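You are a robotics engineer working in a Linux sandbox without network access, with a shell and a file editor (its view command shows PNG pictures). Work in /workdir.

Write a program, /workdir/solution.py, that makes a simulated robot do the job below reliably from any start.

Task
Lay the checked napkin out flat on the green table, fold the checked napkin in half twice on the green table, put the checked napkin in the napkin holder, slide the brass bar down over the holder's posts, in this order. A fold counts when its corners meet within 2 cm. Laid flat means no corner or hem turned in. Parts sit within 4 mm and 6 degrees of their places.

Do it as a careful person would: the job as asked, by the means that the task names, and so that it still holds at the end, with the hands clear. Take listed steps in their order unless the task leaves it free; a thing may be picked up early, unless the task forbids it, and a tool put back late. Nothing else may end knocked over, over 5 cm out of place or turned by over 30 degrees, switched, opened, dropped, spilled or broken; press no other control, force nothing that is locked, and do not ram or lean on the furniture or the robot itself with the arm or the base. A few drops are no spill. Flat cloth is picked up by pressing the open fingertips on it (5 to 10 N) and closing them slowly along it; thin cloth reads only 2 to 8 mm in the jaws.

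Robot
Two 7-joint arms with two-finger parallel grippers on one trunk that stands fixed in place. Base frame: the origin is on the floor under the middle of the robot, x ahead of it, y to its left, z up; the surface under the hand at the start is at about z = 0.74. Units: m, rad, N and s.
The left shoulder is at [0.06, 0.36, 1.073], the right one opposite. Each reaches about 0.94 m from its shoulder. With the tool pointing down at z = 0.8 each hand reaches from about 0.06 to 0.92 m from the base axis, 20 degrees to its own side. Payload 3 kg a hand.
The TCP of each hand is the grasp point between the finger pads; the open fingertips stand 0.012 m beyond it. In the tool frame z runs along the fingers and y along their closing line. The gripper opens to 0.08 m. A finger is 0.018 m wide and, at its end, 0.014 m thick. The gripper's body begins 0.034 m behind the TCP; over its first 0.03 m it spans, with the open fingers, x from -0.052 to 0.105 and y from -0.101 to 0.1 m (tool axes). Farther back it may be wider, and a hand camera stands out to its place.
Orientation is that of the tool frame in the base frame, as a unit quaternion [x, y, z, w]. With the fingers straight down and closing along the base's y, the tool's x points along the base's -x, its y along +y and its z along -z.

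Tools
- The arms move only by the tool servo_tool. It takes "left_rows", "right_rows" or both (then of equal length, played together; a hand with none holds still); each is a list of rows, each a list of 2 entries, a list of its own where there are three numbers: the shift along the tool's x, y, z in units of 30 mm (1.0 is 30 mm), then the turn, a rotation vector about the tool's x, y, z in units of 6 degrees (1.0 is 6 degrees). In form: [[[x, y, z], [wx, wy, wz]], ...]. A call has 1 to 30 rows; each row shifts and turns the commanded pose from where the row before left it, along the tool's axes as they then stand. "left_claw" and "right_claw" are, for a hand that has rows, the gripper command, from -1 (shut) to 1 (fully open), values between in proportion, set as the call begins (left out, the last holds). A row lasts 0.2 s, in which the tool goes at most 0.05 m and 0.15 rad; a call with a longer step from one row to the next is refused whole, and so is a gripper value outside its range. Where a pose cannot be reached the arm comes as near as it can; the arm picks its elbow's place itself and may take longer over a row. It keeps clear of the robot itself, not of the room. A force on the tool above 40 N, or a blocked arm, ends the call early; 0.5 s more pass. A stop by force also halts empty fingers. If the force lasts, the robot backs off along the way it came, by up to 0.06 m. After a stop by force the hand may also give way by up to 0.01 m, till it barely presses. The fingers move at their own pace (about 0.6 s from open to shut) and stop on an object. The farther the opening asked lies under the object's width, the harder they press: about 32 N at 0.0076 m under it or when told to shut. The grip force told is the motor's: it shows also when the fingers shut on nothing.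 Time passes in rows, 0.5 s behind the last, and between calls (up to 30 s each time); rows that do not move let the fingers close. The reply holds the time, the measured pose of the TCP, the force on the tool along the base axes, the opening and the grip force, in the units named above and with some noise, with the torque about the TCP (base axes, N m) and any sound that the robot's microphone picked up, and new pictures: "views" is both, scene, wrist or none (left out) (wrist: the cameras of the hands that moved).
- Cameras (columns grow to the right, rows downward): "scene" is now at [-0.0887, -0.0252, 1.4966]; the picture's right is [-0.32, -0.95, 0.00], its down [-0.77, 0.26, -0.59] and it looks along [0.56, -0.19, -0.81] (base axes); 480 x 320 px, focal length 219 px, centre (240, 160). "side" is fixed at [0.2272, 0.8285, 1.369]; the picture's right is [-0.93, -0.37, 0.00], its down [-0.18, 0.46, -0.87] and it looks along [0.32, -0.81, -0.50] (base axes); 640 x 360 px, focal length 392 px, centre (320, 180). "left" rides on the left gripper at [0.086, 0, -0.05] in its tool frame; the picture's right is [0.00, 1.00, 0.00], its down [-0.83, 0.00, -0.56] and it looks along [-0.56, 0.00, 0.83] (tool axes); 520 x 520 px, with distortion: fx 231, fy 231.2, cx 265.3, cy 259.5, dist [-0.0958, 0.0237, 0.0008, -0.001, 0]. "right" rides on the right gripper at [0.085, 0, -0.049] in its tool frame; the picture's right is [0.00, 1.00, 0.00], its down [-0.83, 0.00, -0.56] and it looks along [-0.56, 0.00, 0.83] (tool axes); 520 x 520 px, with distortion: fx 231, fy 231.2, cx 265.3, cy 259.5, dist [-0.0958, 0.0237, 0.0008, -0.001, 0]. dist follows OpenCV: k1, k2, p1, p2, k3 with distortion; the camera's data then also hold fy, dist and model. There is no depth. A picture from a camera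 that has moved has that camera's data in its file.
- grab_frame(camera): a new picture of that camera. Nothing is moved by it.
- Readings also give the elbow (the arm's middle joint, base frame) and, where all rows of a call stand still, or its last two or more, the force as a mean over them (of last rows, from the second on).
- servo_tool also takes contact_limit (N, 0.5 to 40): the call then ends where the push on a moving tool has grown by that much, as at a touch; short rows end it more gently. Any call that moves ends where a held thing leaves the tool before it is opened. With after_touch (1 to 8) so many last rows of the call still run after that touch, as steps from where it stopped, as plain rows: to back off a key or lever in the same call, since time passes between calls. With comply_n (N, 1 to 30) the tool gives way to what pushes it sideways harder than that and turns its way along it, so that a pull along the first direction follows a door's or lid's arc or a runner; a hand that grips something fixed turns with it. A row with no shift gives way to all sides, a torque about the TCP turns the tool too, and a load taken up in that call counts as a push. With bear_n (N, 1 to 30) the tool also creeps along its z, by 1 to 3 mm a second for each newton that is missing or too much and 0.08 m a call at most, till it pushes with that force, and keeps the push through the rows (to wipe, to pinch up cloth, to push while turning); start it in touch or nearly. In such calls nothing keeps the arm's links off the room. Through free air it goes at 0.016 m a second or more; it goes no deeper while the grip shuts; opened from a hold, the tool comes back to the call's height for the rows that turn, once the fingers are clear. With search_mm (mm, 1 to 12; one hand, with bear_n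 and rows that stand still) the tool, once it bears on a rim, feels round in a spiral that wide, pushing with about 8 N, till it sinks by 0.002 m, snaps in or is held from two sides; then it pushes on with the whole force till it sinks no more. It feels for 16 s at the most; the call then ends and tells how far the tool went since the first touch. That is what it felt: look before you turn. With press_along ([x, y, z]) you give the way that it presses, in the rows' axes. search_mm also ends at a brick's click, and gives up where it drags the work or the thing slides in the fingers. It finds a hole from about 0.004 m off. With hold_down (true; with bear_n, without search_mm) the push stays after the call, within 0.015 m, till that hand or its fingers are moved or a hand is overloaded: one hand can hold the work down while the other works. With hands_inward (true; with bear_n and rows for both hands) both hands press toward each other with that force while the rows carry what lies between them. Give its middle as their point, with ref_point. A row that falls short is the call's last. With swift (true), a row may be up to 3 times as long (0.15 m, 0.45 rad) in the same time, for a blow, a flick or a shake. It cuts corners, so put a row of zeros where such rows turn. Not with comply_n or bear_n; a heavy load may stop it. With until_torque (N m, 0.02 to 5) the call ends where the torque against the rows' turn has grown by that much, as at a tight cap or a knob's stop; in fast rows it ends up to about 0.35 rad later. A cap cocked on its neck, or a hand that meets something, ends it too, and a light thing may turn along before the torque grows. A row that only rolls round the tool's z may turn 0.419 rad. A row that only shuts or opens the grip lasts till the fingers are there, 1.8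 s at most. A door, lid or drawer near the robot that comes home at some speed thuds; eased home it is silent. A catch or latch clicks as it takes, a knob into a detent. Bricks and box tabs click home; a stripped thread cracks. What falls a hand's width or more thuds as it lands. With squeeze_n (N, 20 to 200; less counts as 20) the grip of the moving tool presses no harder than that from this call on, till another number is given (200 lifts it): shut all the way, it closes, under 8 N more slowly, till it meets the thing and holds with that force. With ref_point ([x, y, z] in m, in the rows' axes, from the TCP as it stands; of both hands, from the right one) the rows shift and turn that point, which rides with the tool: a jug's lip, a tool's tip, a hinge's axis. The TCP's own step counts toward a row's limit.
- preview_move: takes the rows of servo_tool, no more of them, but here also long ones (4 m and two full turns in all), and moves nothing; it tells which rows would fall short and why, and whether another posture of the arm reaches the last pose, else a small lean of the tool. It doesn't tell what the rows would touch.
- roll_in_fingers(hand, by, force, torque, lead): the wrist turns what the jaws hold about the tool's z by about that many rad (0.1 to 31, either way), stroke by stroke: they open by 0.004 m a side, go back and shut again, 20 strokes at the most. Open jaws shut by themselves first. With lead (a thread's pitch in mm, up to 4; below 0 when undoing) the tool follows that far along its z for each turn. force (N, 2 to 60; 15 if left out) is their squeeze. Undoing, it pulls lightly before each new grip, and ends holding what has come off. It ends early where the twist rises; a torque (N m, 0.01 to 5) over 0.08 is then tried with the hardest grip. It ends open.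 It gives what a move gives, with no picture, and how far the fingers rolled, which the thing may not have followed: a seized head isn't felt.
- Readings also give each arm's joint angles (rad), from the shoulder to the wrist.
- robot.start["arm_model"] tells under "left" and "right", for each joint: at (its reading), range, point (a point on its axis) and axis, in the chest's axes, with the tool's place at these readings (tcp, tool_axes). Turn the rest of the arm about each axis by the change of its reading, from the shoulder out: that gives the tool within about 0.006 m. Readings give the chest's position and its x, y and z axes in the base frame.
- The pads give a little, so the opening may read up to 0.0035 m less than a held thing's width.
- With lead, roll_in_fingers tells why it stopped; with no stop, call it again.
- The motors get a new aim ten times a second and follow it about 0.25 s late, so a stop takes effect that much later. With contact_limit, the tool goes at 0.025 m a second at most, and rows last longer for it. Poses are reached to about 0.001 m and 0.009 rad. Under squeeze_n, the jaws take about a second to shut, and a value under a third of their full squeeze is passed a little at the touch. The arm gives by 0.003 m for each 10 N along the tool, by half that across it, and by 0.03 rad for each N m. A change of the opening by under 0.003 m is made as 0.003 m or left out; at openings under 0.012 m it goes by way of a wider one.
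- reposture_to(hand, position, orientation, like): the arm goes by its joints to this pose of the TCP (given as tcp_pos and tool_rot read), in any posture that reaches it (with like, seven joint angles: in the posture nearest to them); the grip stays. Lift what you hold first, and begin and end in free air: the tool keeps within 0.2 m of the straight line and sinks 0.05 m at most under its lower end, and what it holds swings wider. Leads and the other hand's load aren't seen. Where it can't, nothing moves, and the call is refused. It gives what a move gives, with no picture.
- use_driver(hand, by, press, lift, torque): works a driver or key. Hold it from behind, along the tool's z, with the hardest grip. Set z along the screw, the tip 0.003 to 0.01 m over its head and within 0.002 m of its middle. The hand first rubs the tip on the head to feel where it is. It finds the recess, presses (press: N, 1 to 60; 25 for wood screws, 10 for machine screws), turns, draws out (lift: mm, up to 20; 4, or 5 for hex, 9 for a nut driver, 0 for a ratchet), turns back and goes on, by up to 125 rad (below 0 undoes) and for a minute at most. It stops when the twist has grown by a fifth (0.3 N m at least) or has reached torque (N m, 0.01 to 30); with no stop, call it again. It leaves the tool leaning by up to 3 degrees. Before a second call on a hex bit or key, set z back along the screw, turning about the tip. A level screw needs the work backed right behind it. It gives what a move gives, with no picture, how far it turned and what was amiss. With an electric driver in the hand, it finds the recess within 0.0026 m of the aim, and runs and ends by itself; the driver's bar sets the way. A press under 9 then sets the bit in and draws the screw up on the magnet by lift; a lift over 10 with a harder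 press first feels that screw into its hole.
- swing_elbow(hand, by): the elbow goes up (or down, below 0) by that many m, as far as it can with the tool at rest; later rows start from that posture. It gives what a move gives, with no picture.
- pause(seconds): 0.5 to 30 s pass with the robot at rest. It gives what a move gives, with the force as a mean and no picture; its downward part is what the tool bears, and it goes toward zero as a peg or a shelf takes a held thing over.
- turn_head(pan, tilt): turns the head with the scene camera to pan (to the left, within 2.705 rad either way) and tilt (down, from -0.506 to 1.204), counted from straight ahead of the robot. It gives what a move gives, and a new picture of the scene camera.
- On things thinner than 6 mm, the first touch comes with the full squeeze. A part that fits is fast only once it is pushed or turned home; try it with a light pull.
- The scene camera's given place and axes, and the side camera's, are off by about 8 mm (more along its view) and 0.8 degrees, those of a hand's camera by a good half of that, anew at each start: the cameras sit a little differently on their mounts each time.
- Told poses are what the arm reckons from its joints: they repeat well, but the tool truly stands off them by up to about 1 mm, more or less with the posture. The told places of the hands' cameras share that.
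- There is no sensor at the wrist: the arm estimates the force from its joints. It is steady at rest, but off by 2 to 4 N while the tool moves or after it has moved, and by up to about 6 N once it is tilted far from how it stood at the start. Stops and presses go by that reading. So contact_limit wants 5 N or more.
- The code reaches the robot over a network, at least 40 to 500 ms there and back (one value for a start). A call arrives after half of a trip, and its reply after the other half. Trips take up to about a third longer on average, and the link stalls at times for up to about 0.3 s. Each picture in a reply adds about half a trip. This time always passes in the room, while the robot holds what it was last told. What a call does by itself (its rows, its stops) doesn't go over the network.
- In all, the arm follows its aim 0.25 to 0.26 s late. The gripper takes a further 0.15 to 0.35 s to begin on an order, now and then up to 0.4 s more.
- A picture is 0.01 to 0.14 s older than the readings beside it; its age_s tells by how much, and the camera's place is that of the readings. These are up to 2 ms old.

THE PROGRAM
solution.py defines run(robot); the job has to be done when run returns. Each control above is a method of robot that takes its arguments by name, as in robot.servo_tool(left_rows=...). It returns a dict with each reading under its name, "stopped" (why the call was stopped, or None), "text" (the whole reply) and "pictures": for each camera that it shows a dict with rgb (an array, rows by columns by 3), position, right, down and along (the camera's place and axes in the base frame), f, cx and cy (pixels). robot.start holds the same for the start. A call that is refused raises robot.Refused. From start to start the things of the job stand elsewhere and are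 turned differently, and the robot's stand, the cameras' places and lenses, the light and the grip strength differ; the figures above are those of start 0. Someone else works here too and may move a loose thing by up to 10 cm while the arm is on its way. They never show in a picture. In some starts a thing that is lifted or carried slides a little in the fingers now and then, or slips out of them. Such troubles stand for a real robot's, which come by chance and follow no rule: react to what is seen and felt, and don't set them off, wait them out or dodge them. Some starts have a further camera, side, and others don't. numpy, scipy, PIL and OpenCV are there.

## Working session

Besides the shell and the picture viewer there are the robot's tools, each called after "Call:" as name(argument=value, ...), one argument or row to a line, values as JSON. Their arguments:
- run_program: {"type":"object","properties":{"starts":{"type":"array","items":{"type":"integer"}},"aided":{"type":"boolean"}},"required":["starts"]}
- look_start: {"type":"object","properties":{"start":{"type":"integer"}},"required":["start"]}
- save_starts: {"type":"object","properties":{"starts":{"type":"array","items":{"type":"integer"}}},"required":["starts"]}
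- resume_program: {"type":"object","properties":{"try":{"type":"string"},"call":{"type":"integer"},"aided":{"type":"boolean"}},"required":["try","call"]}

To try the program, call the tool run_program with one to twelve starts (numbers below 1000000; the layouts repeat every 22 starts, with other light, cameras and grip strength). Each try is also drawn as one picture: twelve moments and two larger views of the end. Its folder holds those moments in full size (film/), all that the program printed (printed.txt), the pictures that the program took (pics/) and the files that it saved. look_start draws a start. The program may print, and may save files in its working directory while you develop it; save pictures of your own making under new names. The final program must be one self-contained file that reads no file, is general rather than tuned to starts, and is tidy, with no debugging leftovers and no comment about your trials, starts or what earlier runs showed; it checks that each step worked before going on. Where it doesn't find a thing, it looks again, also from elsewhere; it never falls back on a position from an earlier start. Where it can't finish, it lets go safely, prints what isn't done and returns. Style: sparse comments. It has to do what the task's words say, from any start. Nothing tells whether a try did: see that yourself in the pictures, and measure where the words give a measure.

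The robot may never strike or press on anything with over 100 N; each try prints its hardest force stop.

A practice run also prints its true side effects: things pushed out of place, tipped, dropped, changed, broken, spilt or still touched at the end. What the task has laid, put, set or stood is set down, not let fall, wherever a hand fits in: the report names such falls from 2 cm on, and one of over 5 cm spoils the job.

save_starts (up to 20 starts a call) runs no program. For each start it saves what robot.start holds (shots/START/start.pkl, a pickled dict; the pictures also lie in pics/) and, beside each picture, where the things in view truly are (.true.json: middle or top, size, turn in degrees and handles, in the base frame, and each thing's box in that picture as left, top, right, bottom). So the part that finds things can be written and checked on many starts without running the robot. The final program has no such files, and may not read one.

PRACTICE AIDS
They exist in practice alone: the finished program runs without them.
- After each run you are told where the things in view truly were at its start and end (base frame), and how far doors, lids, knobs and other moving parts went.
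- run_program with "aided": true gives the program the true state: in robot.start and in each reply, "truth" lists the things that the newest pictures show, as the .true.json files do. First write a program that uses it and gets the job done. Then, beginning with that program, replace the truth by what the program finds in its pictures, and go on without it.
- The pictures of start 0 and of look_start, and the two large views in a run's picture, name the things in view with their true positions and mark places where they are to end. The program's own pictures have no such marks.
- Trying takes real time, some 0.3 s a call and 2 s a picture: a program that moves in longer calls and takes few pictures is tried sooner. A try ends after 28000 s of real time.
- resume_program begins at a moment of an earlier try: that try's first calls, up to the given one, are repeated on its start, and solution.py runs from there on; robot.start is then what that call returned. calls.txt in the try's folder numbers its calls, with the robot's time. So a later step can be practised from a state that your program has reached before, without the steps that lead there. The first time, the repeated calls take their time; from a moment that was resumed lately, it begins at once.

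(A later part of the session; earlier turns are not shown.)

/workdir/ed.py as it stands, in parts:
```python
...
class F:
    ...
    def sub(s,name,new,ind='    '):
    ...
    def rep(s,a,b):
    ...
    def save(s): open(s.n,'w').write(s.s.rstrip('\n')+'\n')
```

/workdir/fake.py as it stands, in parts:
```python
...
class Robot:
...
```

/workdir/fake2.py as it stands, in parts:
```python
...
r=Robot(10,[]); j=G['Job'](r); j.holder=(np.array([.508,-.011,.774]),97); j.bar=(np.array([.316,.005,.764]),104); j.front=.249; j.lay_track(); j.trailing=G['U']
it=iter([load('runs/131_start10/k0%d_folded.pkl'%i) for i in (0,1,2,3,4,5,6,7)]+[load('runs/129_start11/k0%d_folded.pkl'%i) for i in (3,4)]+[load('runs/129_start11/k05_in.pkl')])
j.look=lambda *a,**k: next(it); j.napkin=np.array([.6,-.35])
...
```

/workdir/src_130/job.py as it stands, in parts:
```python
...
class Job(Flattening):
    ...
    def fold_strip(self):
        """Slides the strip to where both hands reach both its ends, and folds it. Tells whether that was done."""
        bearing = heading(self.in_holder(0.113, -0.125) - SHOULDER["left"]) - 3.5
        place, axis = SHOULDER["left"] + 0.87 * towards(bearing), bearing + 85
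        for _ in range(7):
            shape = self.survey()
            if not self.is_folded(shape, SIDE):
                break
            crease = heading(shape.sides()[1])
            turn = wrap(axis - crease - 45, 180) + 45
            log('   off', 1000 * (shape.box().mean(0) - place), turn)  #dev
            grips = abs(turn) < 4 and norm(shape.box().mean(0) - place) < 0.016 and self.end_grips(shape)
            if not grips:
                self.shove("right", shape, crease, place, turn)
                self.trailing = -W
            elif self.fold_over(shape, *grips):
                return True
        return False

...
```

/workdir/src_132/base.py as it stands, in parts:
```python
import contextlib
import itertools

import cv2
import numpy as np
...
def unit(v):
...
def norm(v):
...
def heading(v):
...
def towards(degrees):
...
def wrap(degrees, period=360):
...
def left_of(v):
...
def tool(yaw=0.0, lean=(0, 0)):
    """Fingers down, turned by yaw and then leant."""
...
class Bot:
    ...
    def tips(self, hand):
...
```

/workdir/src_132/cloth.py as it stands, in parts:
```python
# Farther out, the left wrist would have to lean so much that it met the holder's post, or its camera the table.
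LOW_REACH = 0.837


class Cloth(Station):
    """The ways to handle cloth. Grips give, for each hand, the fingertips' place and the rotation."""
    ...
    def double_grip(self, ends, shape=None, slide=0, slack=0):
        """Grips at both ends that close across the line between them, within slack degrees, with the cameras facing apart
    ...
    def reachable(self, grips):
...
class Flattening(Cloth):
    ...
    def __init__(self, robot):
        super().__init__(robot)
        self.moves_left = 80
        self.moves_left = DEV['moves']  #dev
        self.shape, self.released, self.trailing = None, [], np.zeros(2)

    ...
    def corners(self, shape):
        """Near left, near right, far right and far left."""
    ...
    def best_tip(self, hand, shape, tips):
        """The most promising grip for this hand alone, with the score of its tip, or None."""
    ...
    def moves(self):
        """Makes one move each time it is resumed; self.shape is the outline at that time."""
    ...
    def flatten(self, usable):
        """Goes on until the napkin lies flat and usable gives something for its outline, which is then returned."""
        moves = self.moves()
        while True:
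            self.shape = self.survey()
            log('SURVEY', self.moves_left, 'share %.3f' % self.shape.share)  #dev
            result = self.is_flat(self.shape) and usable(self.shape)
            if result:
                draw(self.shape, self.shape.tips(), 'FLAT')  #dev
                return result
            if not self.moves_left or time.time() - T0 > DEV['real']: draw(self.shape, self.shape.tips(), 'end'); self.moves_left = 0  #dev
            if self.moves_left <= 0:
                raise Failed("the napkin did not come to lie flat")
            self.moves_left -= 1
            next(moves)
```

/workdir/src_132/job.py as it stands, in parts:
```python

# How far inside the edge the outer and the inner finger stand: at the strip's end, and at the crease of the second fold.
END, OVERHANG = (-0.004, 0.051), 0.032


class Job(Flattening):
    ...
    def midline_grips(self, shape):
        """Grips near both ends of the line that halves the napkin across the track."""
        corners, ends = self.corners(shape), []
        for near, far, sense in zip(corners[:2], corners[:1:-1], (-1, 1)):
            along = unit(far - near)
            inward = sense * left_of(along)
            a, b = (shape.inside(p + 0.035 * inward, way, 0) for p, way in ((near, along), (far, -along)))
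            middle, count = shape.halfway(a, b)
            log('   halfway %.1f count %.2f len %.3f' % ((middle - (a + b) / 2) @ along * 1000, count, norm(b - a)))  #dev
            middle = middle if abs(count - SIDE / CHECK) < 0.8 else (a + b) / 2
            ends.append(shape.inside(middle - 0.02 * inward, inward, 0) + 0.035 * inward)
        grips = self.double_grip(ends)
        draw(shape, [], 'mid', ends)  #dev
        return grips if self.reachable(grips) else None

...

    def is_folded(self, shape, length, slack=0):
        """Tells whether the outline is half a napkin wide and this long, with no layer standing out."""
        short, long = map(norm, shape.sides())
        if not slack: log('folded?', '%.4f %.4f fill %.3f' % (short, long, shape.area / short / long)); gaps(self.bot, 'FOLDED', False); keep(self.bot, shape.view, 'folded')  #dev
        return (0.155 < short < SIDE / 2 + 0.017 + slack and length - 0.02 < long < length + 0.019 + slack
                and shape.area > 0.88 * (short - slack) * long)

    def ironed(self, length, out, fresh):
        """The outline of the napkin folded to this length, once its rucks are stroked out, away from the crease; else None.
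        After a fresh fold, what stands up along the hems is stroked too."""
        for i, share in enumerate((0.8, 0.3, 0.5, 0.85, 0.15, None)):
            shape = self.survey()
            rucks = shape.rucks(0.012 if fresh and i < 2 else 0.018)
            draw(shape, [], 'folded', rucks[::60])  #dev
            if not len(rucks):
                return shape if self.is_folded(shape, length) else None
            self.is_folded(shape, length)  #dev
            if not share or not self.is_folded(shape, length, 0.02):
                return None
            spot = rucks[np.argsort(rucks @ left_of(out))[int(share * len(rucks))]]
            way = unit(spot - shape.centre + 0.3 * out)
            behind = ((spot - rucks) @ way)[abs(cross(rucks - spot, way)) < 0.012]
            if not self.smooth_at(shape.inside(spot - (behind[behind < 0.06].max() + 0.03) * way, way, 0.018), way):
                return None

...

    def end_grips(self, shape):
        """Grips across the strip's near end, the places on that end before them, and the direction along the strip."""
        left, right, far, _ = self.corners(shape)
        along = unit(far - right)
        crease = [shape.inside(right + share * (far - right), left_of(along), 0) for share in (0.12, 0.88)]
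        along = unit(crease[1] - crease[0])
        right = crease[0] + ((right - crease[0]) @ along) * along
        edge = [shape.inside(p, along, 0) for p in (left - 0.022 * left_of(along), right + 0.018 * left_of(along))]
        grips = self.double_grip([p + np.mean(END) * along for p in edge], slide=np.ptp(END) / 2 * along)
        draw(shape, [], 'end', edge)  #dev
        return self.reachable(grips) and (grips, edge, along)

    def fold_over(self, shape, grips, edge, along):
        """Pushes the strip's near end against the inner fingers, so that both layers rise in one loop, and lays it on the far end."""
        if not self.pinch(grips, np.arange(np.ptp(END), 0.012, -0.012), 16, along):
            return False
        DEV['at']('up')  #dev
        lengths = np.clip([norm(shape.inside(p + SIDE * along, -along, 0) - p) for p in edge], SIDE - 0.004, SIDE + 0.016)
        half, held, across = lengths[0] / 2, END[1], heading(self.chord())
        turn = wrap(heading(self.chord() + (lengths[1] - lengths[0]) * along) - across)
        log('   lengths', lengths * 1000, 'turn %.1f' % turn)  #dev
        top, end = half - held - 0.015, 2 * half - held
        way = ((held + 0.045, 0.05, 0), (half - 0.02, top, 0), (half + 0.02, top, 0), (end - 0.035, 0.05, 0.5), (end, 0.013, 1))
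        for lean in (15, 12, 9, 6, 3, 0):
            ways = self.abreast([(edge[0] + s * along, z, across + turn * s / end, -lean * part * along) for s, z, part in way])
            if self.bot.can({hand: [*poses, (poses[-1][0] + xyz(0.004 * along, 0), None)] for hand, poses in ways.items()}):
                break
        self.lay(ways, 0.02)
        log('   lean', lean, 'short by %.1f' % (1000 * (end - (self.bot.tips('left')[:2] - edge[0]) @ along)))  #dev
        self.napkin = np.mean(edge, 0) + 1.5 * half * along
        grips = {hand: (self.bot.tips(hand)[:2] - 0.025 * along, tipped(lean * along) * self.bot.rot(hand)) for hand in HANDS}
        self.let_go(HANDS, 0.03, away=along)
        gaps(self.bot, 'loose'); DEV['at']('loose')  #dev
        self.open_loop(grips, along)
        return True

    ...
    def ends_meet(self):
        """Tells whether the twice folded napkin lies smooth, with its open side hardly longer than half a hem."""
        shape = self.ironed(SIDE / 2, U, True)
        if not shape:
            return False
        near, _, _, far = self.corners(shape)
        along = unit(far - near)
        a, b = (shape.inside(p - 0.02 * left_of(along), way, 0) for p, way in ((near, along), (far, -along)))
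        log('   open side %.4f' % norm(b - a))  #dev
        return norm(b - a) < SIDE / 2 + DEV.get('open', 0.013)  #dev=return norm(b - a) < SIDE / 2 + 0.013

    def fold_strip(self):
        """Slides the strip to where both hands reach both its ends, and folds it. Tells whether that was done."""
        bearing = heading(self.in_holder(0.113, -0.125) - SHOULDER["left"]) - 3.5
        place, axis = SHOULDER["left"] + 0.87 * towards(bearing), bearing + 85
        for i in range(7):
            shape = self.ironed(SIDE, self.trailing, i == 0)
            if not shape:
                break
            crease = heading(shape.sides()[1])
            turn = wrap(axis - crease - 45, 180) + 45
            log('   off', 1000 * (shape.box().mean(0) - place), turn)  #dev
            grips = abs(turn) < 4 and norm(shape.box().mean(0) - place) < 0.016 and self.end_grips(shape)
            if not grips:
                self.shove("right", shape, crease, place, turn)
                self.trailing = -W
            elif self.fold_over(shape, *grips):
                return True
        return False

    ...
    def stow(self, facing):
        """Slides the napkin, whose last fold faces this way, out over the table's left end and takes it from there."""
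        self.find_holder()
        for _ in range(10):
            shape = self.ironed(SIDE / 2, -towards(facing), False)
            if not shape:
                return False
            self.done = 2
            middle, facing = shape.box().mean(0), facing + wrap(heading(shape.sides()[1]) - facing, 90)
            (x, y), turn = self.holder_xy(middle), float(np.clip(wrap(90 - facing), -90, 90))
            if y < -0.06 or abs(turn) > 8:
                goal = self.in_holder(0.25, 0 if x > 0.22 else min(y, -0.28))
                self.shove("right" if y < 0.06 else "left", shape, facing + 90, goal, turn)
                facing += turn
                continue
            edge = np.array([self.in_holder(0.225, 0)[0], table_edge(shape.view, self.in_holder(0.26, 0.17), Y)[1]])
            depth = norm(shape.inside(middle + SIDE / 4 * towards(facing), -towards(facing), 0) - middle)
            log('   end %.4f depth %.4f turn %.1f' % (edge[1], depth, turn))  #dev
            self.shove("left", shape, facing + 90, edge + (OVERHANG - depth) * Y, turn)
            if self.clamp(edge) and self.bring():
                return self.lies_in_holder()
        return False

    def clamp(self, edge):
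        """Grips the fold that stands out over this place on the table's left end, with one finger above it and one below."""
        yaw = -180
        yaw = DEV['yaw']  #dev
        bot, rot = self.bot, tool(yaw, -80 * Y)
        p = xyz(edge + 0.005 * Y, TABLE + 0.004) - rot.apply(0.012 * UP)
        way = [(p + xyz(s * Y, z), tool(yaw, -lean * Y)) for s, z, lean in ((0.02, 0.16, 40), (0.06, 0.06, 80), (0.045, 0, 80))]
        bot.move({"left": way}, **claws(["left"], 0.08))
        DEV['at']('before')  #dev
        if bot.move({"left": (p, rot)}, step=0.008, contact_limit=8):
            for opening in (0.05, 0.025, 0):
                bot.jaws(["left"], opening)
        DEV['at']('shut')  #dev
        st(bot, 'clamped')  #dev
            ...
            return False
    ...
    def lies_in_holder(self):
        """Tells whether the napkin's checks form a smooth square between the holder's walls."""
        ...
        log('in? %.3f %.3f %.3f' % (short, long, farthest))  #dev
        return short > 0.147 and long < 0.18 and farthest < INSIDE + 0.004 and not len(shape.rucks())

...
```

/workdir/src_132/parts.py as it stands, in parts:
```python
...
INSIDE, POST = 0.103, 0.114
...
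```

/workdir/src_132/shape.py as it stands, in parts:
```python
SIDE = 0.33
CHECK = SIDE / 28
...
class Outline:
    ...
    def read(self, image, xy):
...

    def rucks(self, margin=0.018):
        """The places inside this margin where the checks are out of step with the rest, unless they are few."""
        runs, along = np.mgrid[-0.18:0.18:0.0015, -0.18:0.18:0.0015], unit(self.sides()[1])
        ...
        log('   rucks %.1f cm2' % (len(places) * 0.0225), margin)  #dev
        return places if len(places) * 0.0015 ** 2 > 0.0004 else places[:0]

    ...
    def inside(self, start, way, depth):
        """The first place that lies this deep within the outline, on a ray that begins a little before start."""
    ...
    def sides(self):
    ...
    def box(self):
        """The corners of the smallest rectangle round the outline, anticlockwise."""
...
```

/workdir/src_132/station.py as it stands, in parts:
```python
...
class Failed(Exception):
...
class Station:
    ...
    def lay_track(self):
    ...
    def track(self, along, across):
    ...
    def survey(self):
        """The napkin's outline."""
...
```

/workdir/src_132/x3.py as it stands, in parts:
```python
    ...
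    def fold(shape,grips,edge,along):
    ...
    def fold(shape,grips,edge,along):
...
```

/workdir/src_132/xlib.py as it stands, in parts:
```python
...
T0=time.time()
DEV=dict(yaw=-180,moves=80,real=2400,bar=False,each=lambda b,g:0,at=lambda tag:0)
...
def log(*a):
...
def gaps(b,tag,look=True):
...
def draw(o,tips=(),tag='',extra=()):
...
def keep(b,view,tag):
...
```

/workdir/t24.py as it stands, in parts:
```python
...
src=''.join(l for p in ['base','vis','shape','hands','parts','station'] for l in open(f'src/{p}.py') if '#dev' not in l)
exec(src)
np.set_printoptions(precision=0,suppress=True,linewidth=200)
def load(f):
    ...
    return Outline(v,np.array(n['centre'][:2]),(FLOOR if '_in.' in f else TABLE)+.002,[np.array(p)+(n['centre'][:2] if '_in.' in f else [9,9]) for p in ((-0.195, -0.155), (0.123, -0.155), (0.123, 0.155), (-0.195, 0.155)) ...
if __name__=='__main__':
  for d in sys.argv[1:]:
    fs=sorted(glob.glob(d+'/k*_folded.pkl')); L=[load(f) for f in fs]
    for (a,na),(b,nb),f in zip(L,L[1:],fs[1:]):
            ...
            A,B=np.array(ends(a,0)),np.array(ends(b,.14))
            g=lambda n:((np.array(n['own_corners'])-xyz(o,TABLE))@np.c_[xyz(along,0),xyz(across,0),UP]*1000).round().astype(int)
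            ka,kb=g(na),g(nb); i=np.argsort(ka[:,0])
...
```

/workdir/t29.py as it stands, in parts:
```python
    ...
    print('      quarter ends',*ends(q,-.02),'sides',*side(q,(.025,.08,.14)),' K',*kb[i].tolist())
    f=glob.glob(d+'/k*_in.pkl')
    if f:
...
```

```bash
cd /workdir; cat > t31.py <<'EOF'
exec(open('t24.py').read().split("if __name__")[0].replace("exec(src)","exec(src.replace('> 0.0004 else','> 0 else'))"))
rows=[]
for f in sorted(sum([glob.glob(p) for p in ('runs/1[123]*/k*_in.pkl',)],[]))+[[g for g in sorted(glob.glob(d+'/k*_folded.pkl'))][-2] for d in glob.glob('runs/132*')+['runs/129_start11','runs/129_start14','runs/118_start3','runs/118_start4','runs/118_start5','runs/118_start6'] if glob.glob(d+'/k*_in.pkl')]:
    try: s,n=load(f)
    except Exception: continue
    if not s or not s.found: continue
    k=np.array(n['own_corners']); mx=1000*max(norm((p-q)[:2]) for p in k for q in k); m3=1000*max(norm(p-q) for p in k for q in k)
    r=s.rucks(0.002); d=s.read(s.depth,r) if len(r) else np.zeros(0); a,b=map(norm,s.sides()); c=k.mean(0)[:2]; near=np.linalg.norm(r-c,axis=1)<.06
    B=s.box(); i=np.linalg.norm(B-c,axis=1).argmin(); cs=s.corners(B[i]-B.mean(0))
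    rows.append(('_in' in f,mx,'%-20s %2.0f %2.0f box %.0f %.0f fill %.3f area %.0f diag %.0f %.0f blunt %.0f'%(f[5:-4].replace('start',''),mx,m3,1000*a,1000*b,s.area/a/b,s.area*1e4,1000*norm(cs[0]-cs[2]),1000*norm(cs[1]-cs[3]),1000*norm(B[i]-cs[0]))+' | '+' '.join('%4.1f'%((d>t).sum()*.0225) for t in (.004,.008,.012))+' | '+' '.join('%4.1f'%(((d>t)&near).sum()*.0225) for t in (.004,.008,.012))))
for r in sorted(rows): print(r[2])
EOF
python3 t31.py; cat src/vis.py src/parts.py | grep -v "#dev" | awk 'length>140' | wc -l
```

```text
132_1/k07_folded     13 16 box 176 179 fill 0.964 area 303 diag 234 238 blunt 12 | 12.2  9.7  6.4 |  2.4  2.2  1.0
129_14/k03_folded    14 16 box 174 177 fill 0.973 area 299 diag 234 236 blunt 6 | 10.6  5.2  1.8 |  6.6  4.0  1.6
129_11/k03_folded    16 18 box 175 177 fill 0.972 area 301 diag 236 236 blunt 3 | 16.6  7.0  1.6 |  6.8  3.7  1.3
132_0/k05_folded     16 17 box 173 181 fill 0.972 area 304 diag 239 235 blunt 6 |  6.8  0.9  0.0 |  3.2  0.6  0.0
118_6/k03_folded     17 18 box 177 178 fill 0.967 area 305 diag 237 235 blunt 5 |  4.7  2.9  1.4 |  3.4  1.7  0.2
132_3/k07_folded     17 20 box 174 174 fill 0.985 area 298 diag 237 233 blunt 5 | 18.8 12.1  7.3 |  8.4  5.2  2.7
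118_3/k03_folded     19 20 box 175 181 fill 0.967 area 306 diag 234 234 blunt 7 |  2.4  1.6  1.2 |  1.9  1.2  0.9
118_4/k03_folded     20 23 box 174 179 fill 0.971 area 303 diag 231 237 blunt 11 |  4.9  1.2  0.1 |  1.8  0.6  0.0
132_47/k04_folded    20 21 box 174 178 fill 0.963 area 297 diag 233 236 blunt 14 | 10.8  5.1  0.8 |  5.2  3.0  0.8
132_10/k05_folded    24 25 box 176 179 fill 0.965 area 305 diag 236 238 blunt 10 | 10.1  4.1  1.8 |  5.0  3.3  1.7
118_5/k03_folded     25 25 box 173 178 fill 0.978 area 302 diag 235 238 blunt 10 |  1.3  0.0  0.0 |  1.3  0.0  0.0
132_21/k06_folded    26 27 box 174 181 fill 0.959 area 302 diag 234 238 blunt 11 | 18.2  8.8  3.7 |  8.8  5.9  3.2
132_14/k07_folded    28 30 box 174 181 fill 0.966 area 304 diag 236 238 blunt 8 | 24.0 11.3  3.0 |  8.5  5.6  2.9
132_7/k04_folded     35 36 box 173 177 fill 0.972 area 298 diag 237 237 blunt 9 |  8.1  3.4  1.3 |  4.8  2.7  1.1
132_7/k06_in          5 12 box 153 160 fill 0.936 area 228 diag 213 210 blunt 5 |  0.0  0.0  0.0 |  0.0  0.0  0.0
132_3/k09_in          9 14 box 164 170 fill 0.879 area 246 diag 223 208 blunt 12 |  0.2  0.0  0.0 |  0.0  0.0  0.0
129_14/k05_in        10 10 box 155 159 fill 0.951 area 234 diag 211 218 blunt 5 |  0.0  0.0  0.0 |  0.0  0.0  0.0
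132_0/k07_in         12 13 box 157 166 fill 0.885 area 232 diag 214 212 blunt 15 |  0.0  0.0  0.0 |  0.0  0.0  0.0
132_10/k07_in        13 13 box 160 166 fill 0.882 area 233 diag 224 213 blunt 2 |  1.4  0.1  0.0 |  1.4  0.1  0.0
118_4/k05_in         13 14 box 167 168 fill 0.872 area 245 diag 214 226 blunt 19 |  0.4  0.0  0.0 |  0.0  0.0  0.0
118_5/k05_in         16 18 box 159 166 fill 0.959 area 254 diag 224 222 blunt 5 |  0.9  0.1  0.0 |  0.0  0.0  0.0
129_11/k05_in        18 18 box 154 159 fill 0.945 area 231 diag 206 217 blunt 11 |  0.0  0.0  0.0 |  0.0  0.0  0.0
132_21/k08_in        23 23 box 157 169 fill 0.902 area 240 diag 223 213 blunt 4 |  5.2  2.2  0.6 |  4.6  2.0  0.6
132_47/k06_in        23 31 box 151 166 fill 0.891 area 224 diag 213 192 blunt 10 |  0.0  0.0  0.0 |  0.0  0.0  0.0
132_14/k09_in        23 25 box 164 171 fill 0.879 area 246 diag 212 222 blunt 20 |  2.3  0.0  0.0 |  0.0  0.0  0.0
132_1/k09_in         27 27 box 165 182 fill 0.857 area 256 diag 215 228 blunt 22 | 18.3 11.0  5.5 |  5.1  2.8  1.1
118_3/k05_in         33 33 box 163 163 fill 0.862 area 228 diag 217 212 blunt 9 |  0.5  0.1  0.0 |  0.1  0.0  0.0
118_6/k05_in         33 34 box 167 174 fill 0.908 area 265 diag 226 221 blunt 8 | 20.0 17.0 14.2 |  1.8  1.0  0.4
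0
```

```bash
cd /workdir; cat src/vis.py src/parts.py
```

```text
class View:
    """A picture with its camera's place; 'blind' marks the pixels that the own gripper hides."""

    def __init__(self, pic, tcp=None, rot=None, gap=0.08):
        self.rgb = np.array(pic["rgb"], np.float32)
        self.told = np.array(pic["position"], float), Rot.from_matrix(np.array([pic["right"], pic["down"], pic["along"]], float).T)
        self.adjust(np.zeros(6))
        self.K = np.array([[pic["f"], 0, pic["cx"]], [0, pic.get("fy", pic["f"]), pic["cy"]], [0, 0, 1.0]])
        self.dist = np.array(pic.get("dist", np.zeros(5)), float)
        self.blind = np.zeros(self.rgb.shape[:2], np.uint8)
        if tcp is not None:
            g = gap / 2
            parts = [[(x, s * y, z) for x in (-0.016, 0.016) for y, z in shape] for s in (-1, 1) for shape in (
                [(g - 0.008, 0.018), (g + 0.02, 0.018), (g - 0.008, -0.02), (g + 0.028, -0.02)],
                [(g - 0.002, -0.01), (g + 0.026, -0.005), (g + 0.005, -0.05), (g + 0.05, -0.05)])]
            for part in parts:
                uv = self.project(tcp + rot.apply(part))[0]
                cv2.fillConvexPoly(self.blind, cv2.convexHull(uv.round().astype(np.int32)), 1)
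            self.blind[int(self.project(tcp + rot.apply([0.02, 0, -0.025]))[0][1]):] = 1
        smooth = cv2.blur(self.rgb, (5, 5))
        green = is_green(smooth) & (self.blind == 0)
        self.table = np.median(smooth[green], axis=0) if green.sum() > 500 else np.array([120.0, 145.0, 112.0])

    def tints(self, rgb):
        """How much redder, bluer and brighter than the table these colours are."""
        (red, blue), (red0, blue0) = hues(rgb), hues(self.table)
        return red - red0, blue - blue0, rgb[..., 1] / self.table[1]

    def adjust(self, mount):
        """Puts the camera off its told place by a shift and a turn in its own axes."""
        (p, rot), self.adjusted = self.told, mount.any()
        self.p, self.R = p + rot.apply(mount[:3]), (rot * Rot.from_rotvec(mount[3:])).as_matrix()
        return self

    def project(self, points):
        c = (np.asarray(points) - self.p) @ self.R
        z = np.maximum(c[..., 2], 1e-4)
        x, y = c[..., 0] / z, c[..., 1] / z
        r2 = np.minimum(x * x + y * y, 4.0)
        k1, k2, p1, p2, k3 = self.dist
        k = 1 + r2 * (k1 + r2 * (k2 + r2 * k3))
        u = x * k + 2 * p1 * x * y + p2 * (r2 + 2 * x * x)
        v = y * k + 2 * p2 * x * y + p1 * (r2 + 2 * y * y)
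        uv = np.stack([self.K[0, 0] * u + self.K[0, 2], self.K[1, 1] * v + self.K[1, 2]], -1)
        return np.clip(uv, -2000, 2000), (c[..., 2] > 0.005) & (r2 < 4.0)

    def sample(self, points):
        uv, ahead = self.project(points)
        uv = uv.astype(np.float32)
        rgb = cv2.remap(self.rgb, uv, None, cv2.INTER_LINEAR)
        blind = cv2.remap(self.blind, uv, None, cv2.INTER_NEAREST, borderMode=cv2.BORDER_CONSTANT, borderValue=1)
        return rgb, ahead & (blind == 0)


class Grid:
    """A level raster; rows run along x and columns along y."""

    def __init__(self, centre, size, res):
        self.res = res
        self.shape = tuple(int(s / res) for s in np.broadcast_to(size, 2))
        self.origin = np.array(centre[:2], float) - res * (np.array(self.shape) - 1) / 2
        self.xy = self.origin + res * np.stack(np.indices(self.shape), -1)

    def at(self, z):
        return np.dstack([self.xy, np.full(self.shape, z)])

    def world(self, col_row):
        return self.origin + self.res * np.asarray(col_row, float)[..., ::-1]

    def pixel(self, xy):
        return ((np.asarray(xy)[..., :2] - self.origin) / self.res)[..., ::-1]


def disc(radius):
    return cv2.getStructuringElement(cv2.MORPH_ELLIPSE, (2 * int(radius) + 1,) * 2)


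def grow(mask, radius):
    return cv2.dilate(mask.astype(np.uint8), disc(radius)) > 0


def shrink(mask, radius):
    return cv2.erode(mask.astype(np.uint8), disc(radius)) > 0


def hues(rgb):
    rgb = np.asarray(rgb, np.float32) + 3
    return np.log(rgb[..., 0] / rgb[..., 1]), np.log(rgb[..., 2] / rgb[..., 1])


def is_green(rgb):
    red, blue = hues(rgb)
    return (red < -0.06) & (blue < -0.02) & (rgb[..., 1] > 30)


def cloth_mask(view, grid, z, board):
    """The napkin's silhouette on a level raster, and the cells of the raster that the view covers.
    Over wood and within the board's corners, only what lies between its red checks counts."""
    rgb, seen = view.sample(grid.at(z))
    red, blue, _ = view.tints(cv2.GaussianBlur(rgb, (0, 0), 0.0008 / grid.res))
    checks = seen & (red > 0.65) & (blue > 0.1 - 0.2 * red) & (rgb[..., 0] > 30)
    checks = grow(shrink(checks, 0.002 / grid.res + 0.5), 0.002 / grid.res + 0.5)
    wood = (cv2.blur(blue, (5, 5)) < -0.12 - 0.1 * red).astype(np.uint8)
    wood = cv2.fillConvexPoly(wood, grid.pixel(board).round().astype(np.int32), 1) > 0
    near = grow(checks, 0.03 / grid.res)
    body = shrink(grow(checks, 0.02 / grid.res), 0.02 / grid.res)
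    mask = seen & near & ((red > 0.14) | (body & (rgb[..., 0] > 245))) & (body | ~wood)
    mask = shrink(grow(shrink(mask, 1), 4), 3)
    labels, n = ndimage.label(mask)
    if not (checks & mask).any():
        return np.zeros_like(mask), seen
    best = np.argmax(np.bincount(labels[checks & mask]))
    return ndimage.binary_fill_holes(labels == best), seen


BOARD, FLOOR, RIM, POST_TOP = TABLE + np.array([0.01, 0.016, 0.034, 0.078])
SEATED = RIM + 0.014
INSIDE, POST = 0.103, 0.114
LYING = np.array([0.02, 0.02, 0.005, 0.003, 0.003, 0.1])
HELD = np.array([0.005, 0.003, 0.001, 0.003, 0.05, 0.002])


def level(degrees):
    return Rot.from_euler("z", degrees, degrees=True)


def walnut(red, blue, light):
    return np.clip((red - 0.28) / 0.1, 0, 1) * np.clip((1 - light) / 0.3, 0, 1)


def brass(red, blue, light):
    return np.maximum(np.clip((-0.25 - blue) / 0.2, 0, 1) * (light > 0.35) * (red < 0.55), np.clip((light - 1.2) / 0.2, 0, 1))


def rectangle(length, width, span=0.4, sunk=0.0):
    """Points on the ends and the sides of a face that has its length along x, each with its outward normal."""
    ends = [((s * length / 2, y, 0), (s, 0, 0)) for s in (-1, 1) for y in np.linspace(-0.45, 0.45, int(width / 0.005)) * width]
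    return ends + [((x, s * width / 2, -sunk), (0, s, 0)) for s in (-1, 1) for x in np.linspace(-span, span, 40) * length]


def hole(x):
    return [(xyz((x, 0) + 0.0056 * towards(a), 0), xyz(-towards(a), 0)) for a in range(0, 360, 20)]


class Part:
    """A rigid thing, known by the edges of its top face, its colour, and the colour steps that show its edges."""

    def __init__(self, edges, likeness, steps):
        self.points, self.normals = np.array(edges).transpose(1, 0, 2)
        self.likeness, self.steps = likeness, np.array(steps).T

    def probe(self, view, pos, rot, offsets):
        places = pos + (self.points + np.reshape(offsets, (-1, 1, 1)) * self.normals) @ rot.as_matrix().T
        return (places,) + view.sample(places)

    def sight(self, view, pos, rot, reach):
        """Rays in the camera's axes to the edges found near the part's own, and their weights."""
        offsets = np.linspace(-reach, reach, 2 * int(reach / 0.0002) + 1)
        places, rgb, seen = self.probe(view, pos, rot, offsets)
        change = np.linalg.norm(ndimage.gaussian_filter1d(rgb / view.table @ self.steps, 3, axis=0, order=1).clip(0), axis=2)
        change *= seen.all(0) * (1 - 0.4 * (offsets[:, None] / reach) ** 2)
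        return (places[change.argmax(0), np.arange(len(self.points))] - view.p) @ view.R, np.minimum(change.max(0) / 0.008, 1)

    def misses(self, view, sighting, pos, rot):
        rays, camera = rot.inv().apply(sighting[0] @ view.R.T), rot.inv().apply(view.p - pos)
        return sighting[1] * ((camera + rays * (self.points - camera)[:, 2:] / rays[:, 2:] - self.points) * self.normals).sum(1)

    def fit(self, view, pos, rot, slack, reaches=(0.008, 0.004, 0.002)):
        """Refines a pose, which may be off by slack in its own shifts and turns; also tells how well each edge point agrees."""
        def pose(x):
            return pos + rot.apply((x * slack)[:3]), rot * Rot.from_rotvec((x * slack)[3:])
        x = np.zeros(6)
        for reach in reaches:
            sighting = self.sight(view, *pose(x), reach)
            x = optimize.least_squares(lambda x: np.r_[np.arcsinh(self.misses(view, sighting, *pose(x)) * 4 / reach), x], x).x
        return pose(x) + (sighting[1] * (abs(self.misses(view, sighting, *pose(x))) < 0.001),)

    def find(self, view, low, high):
        """The middle of the top face and the heading of its length, if the part lies in view between these heights."""
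        grid, half = Grid(view.p, 0.9, 0.004), self.points.max(0)
        x, y = (np.indices((81, 81)) - 40) * grid.res
        guesses, found = [], [(0, None, None)]
        for z in np.arange(low, high, 0.008):
            rgb, seen = view.sample(grid.at(z))
            likeness = seen * self.likeness(*view.tints(rgb))
            for angle in range(0, 180, 3):
                c, s = towards(angle)
                out = np.maximum(abs(c * x + s * y) - half[0], abs(c * y - s * x) - half[1])
                within, around = (out < 0) & (out > -0.01), (out > 0) & (out < 0.01)
                score = cv2.filter2D(likeness, -1, within / within.sum() - around / around.sum(), borderType=cv2.BORDER_CONSTANT)
                guesses.append((score.max(), xyz(grid.xy.reshape(-1, 2)[score.argmax()], z), angle))
        for _, pos, angle in sorted(guesses, key=lambda guess: -guess[0])[:8]:
            pos, rot, agrees = self.fit(view, pos, level(angle), LYING)
            within, around = self.likeness(*view.tints(self.probe(view, pos, rot, (-0.003, 0.003))[1])).mean(1)
            if low < pos[2] < high:
                found.append((agrees.mean() * (within - around), pos, wrap(heading(rot.apply([1, 0, 0])) - 90, 180) + 90))
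        score, pos, angle = max(found, key=lambda entry: entry[0])
        log('   part %.2f %.2f' % (max(g[0] for g in guesses), score), pos, angle)  #dev
        return (pos, angle) if score > 0.35 else None


ANY_STEP = np.r_[np.eye(3), -np.eye(3)] / 3
HOLDER = Part(rectangle(0.249, 0.226, sunk=0.007), walnut, [(-0.58, 1, 0)])
BAR = Part(rectangle(0.258, 0.026) + hole(-POST) + hole(POST), brass, ANY_STEP)
BAR_END = Part([edge for edge in rectangle(0.257, 0.025, span=0.48) + hole(-POST) if edge[0][0] < -0.1], brass, ANY_STEP)


def find_holder_in(view):
    leeway = 0.009 if view.adjusted else 0.025
    return HOLDER.find(view, RIM - leeway, RIM + leeway)


def find_bar_in(view):
    return BAR.find(view, TABLE + 0.008, POST_TOP + 0.02)


def find_held_bar(view, pos, rot):
    """The pose of the bar's top face, by the end and the hole next to the camera, if it lies near this pose."""
    def contrast(pose):
        rgb = BAR_END.probe(view, *pose, (-0.0008, 0.0008))[1]
        return np.minimum(np.linalg.norm(np.diff(np.log(rgb + 10), axis=0), axis=2), 0.6).mean()
    guesses = [(pos + rot.apply([x, y, 0]), rot * Rot.from_euler("y", pitch, degrees=True))
               for x in np.arange(-0.025, 0.0251, 0.001) for y in (-0.001, 0, 0.001) for pitch in range(-12, 13, 2)]
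    pose = BAR_END.fit(view, *max(guesses, key=contrast), HELD, (0.003, 0.002, 0.001))[:2]
    log('   contrast %.2f' % contrast(pose))  #dev
    return pose if contrast(pose) > 0.45 else None


def find_mount(views, pos, angle):
    """How the camera sits off its told place, from views of the holder out of different poses of the hand."""
    found = [(view, find_holder_in(view.adjust(np.zeros(6)))) for view in views]
    sightings = [(view, HOLDER.sight(view, pose[0], level(pose[1]), 0.002)) for view, pose in found if pose and abs(pose[1] - angle) < 5]
    if len(sightings) < 3:
        return None

    def misses(x):
        pose = xyz(pos[:2] + x[6:8], RIM), level(angle + np.degrees(x[8]))
        terms = [0.5 * np.arcsinh(HOLDER.misses(view.adjust(x[:6]), sighting, *pose) / 0.001) for view, sighting in sightings]
        return np.concatenate(terms + [x[:6] / [0.004, 0.004, 0.008, 0.008, 0.008, 0.008]])
    return optimize.least_squares(misses, np.zeros(9), x_scale=0.005).x[:6]
```

```bash
cd /workdir; python3 - <<'EOF'
from ed import F
b=F('base'); b.rep("import itertools\n","import itertools\nimport time\n"); b.save()
s=F('shape')
s.rep('''    def rucks(self, margin=0.018):
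        """The places inside this margin where the checks are out of step with the rest, unless they are few."""''','''    def rucks(self, margin, least):
        """The places inside this margin where the checks are out of step with the rest, if they cover the least area."""''')
s.rep("** 2 > 0.0004 else","** 2 > least else")
s.save()
c=F('cloth')
c.rep('''        self.moves_left = 80
        self.moves_left = DEV['moves']  #dev
''','''        self.deadline = time.monotonic() + PATIENCE
        self.deadline = time.monotonic() + DEV['real']  #dev
''')
c.rep("LOW_REACH = 0.837\n","LOW_REACH = 0.837\n# After so many seconds no new attempt is begun.\nPATIENCE = 7400\n")
c.rep("log('SURVEY', self.moves_left, 'share","log('SURVEY', 0, 'share")
c.rep('''            if not self.moves_left or time.time() - T0 > DEV['real']: draw(self.shape, self.shape.tips(), 'end'); self.moves_left = 0  #dev
            if self.moves_left <= 0:
                raise Failed("the napkin did not come to lie flat")
            self.moves_left -= 1
''','''            if time.monotonic() > self.deadline:
                raise Failed("the napkin did not come to lie flat")
''')
c.save()
j=F('job')
j.rep('''# How far inside the edge the outer and the inner finger stand: at the strip's end, and at the crease of the second fold.
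END, OVERHANG = (-0.004, 0.051), 0.032
''','''# How far inside the strip's end the outer and the inner finger stand for the second fold.
END = -0.004, 0.051
# How far that fold is slid out over the table's end to be gripped.
OVERHANG = 0.032
''')
j.rep('''        """Grips near both ends of the line that halves the napkin across the track."""
        corners, ends = self.corners(shape), []
''','''        """Grips near both ends of the line that halves the napkin across the track. The line is skewed against the cloth's
        shear, and so that the layer that will be inside the second fold gets the shorter way round it."""
        corners, ends = self.corners(shape), []
        shear = wrap(heading(np.dot((-1, -1, 1, 1), corners)) - heading(np.dot((-1, 1, 1, -1), corners)) - 90)
        skew = np.clip(0.0013 + 0.00075 * shear, -0.0012, 0.0032)
        log('   shear %.1f' % shear)  #dev
''')
j.rep('''            middle = middle if abs(count - SIDE / CHECK) < 0.8 else (a + b) / 2
''','''            middle = (middle if abs(count - SIDE / CHECK) < 0.8 else (a + b) / 2) + (0.0025 + sense * skew) * along
''')
j.sub('is_folded','''    def is_folded(self, shape, length, slack=0):
        """Tells whether the outline is half a napkin wide and this long, with no layer standing out."""
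        short, long = map(norm, shape.sides())
        if not slack: log('folded?', '%.4f %.4f fill %.3f' % (short, long, shape.area / short / long)); gaps(self.bot, 'FOLDED', False); keep(self.bot, shape.view, 'folded')  #dev
        return (0.155 < short < SIDE / 2 + 0.019 + slack and length - 0.02 < long < length + 0.021 + slack
                and shape.area > 0.88 * (short - slack) * long)
''')
j.rep('''    def ironed(self, length, out, fresh):
        """The outline of the napkin folded to this length, once its rucks are stroked out, away from the crease; else None.
        After a fresh fold, what stands up along the hems is stroked too."""
        for i, share in enumerate((0.8, 0.3, 0.5, 0.85, 0.15, None)):
            shape = self.survey()
            rucks = shape.rucks(0.012 if fresh and i < 2 else 0.018)
''','''    def ironed(self, length, out):
        """The outline of the napkin folded to this length, once its rucks are stroked out, away from the crease; else None."""
        for share in (0.8, 0.3, 0.5, 0.85, 0.15, None):
            shape = self.survey()
            rucks = shape.rucks(0.018, 0.0004)
''')
j.rep("self.ironed(SIDE / 2, U, True)","self.ironed(SIDE / 2, U)")
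j.rep("self.ironed(SIDE / 2, -towards(facing), False)","self.ironed(SIDE / 2, -towards(facing))")
j.rep('''        for i in range(7):
            shape = self.ironed(SIDE, self.trailing, i == 0)''','''        for _ in range(7):
            shape = self.ironed(SIDE, self.trailing)''')
j.sub('end_grips','''    def end_grips(self, shape):
        """Grips across the strip's near end, the places on that end before them, and the direction of its open side."""
        left, right, _, far = self.corners(shape)
        side = [shape.inside(left + share * (far - left), left_of(unit(left - far)), 0) for share in (0.08, 0.92)]
        along = unit(side[1] - side[0])
        edge = [shape.inside(p, along, 0) for p in (left - 0.022 * left_of(along), right + 0.016 * left_of(along))]
        grips = self.double_grip([p + np.mean(END) * along for p in edge], slide=np.ptp(END) / 2 * along)
        draw(shape, [], 'end', edge)  #dev
        return self.reachable(grips) and (grips, edge, along)
''')
j.rep("top, end = half - held - 0.015, 2 * half - held\n","top, end = half - held - 0.015, 2 * half - held + 0.005\n")
j.rep('''        yaw = -180
        yaw = DEV['yaw']  #dev
        bot, rot = self.bot, tool(yaw, -80 * Y)
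''','''        bot, rot = self.bot, tool(180, -80 * Y)
''')
j.s=j.s.replace("tool(yaw, -lean * Y)","tool(180, -lean * Y)")
j.rep("return short > 0.147 and long < 0.18 and farthest < INSIDE + 0.004 and not len(shape.rucks())","return short > 0.147 and long < 0.178 and farthest < INSIDE + 0.004 and not len(shape.rucks(0.004, 0.0002))")
j.rep('''            if self.moves_left <= 0:
                raise Failed("the folds did not hold")
            self.moves_left -= 1
''','''            if time.monotonic() > self.deadline:
                raise Failed("the folds did not hold")
''')
j.save()
EOF
python3 mk.py real=9999 x6 guard; cat > fake3.py <<'EOF'
exec(open('fake2.py').read().split("r=Robot(10")[0])
import glob
U,W,norm=G['U'],G['W'],G['norm']
for d in sorted(glob.glob('/workdir/runs/132_*')):
    d=d[9:]; fs=sorted(glob.glob('/workdir/'+d+'/k*.pkl'))
    if not fs: continue
    t=pickle.load(open(fs[-1],'rb'))['truth']; h=next(x for x in t if x['name']=='napkin holder' and 'centre' in x)['centre']
    r=Robot(10,[]); j=G['Job'](r); j.holder=(np.array([h[0],h[1],.774]),90); j.bar=(np.array([h[0]-.165,h[1],.764]),90); j.front=h[0]-.243; j.lay_track(); j.trailing=-W
    out=[d]
    for f in fs:
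        v=load(f[9:]); j.look=lambda *a,**k:v; j.look_again=lambda:0
        if f.endswith('_in.pkl'):
            j.napkin=np.array(h[:2]); s=j.survey(); out+=['in',j.lies_in_holder(),'tip',[bool(j.best_tip(hd,s,s.tips())) for hd in ('right','left')]]
            j.shape=s; n0=os.path.getsize('/tmp/log.txt'); next(j.moves()); out+=[open('/tmp/log.txt').read()[n0:].count('lift')]
        elif 'folded' in f:
            j.napkin=np.array([.62,-.3]); s=j.survey()
            if norm(s.sides()[1])>.3: last=s
    g=j.end_grips(last); out+=['along %.1f box %.1f'%(G['heading'](g[2]),G['heading'](last.sides()[1])%180),'span %.3f'%norm(g[1][1]-g[1][0])] if g else ['NO GRIP']
    print(*out)
EOF
python3 fake3.py; python3 fake2.py 2>&1 | head -2
```

```text
runs/132_start0 in True tip [True, True] 1 along 36.0 box 36.3 span 0.119
runs/132_start1 in False tip [True, True] 1 along 31.8 box 31.7 span 0.124
runs/132_start10 in True tip [True, True] 1 along 36.3 box 36.5 span 0.118
runs/132_start14 in False tip [True, True] 1 along 35.2 box 36.7 span 0.121
runs/132_start21 in False tip [True, True] 1 along 32.0 box 33.3 span 0.125
runs/132_start3 in True tip [True, True] 1 along 33.0 box 33.2 span 0.119
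runs/132_start47 in True tip [True, True] 1 along 32.7 box 33.0 span 0.119
runs/132_start7 in True tip [True, True] 1 along 32.0 box 32.5 span 0.119
True True
stop
```

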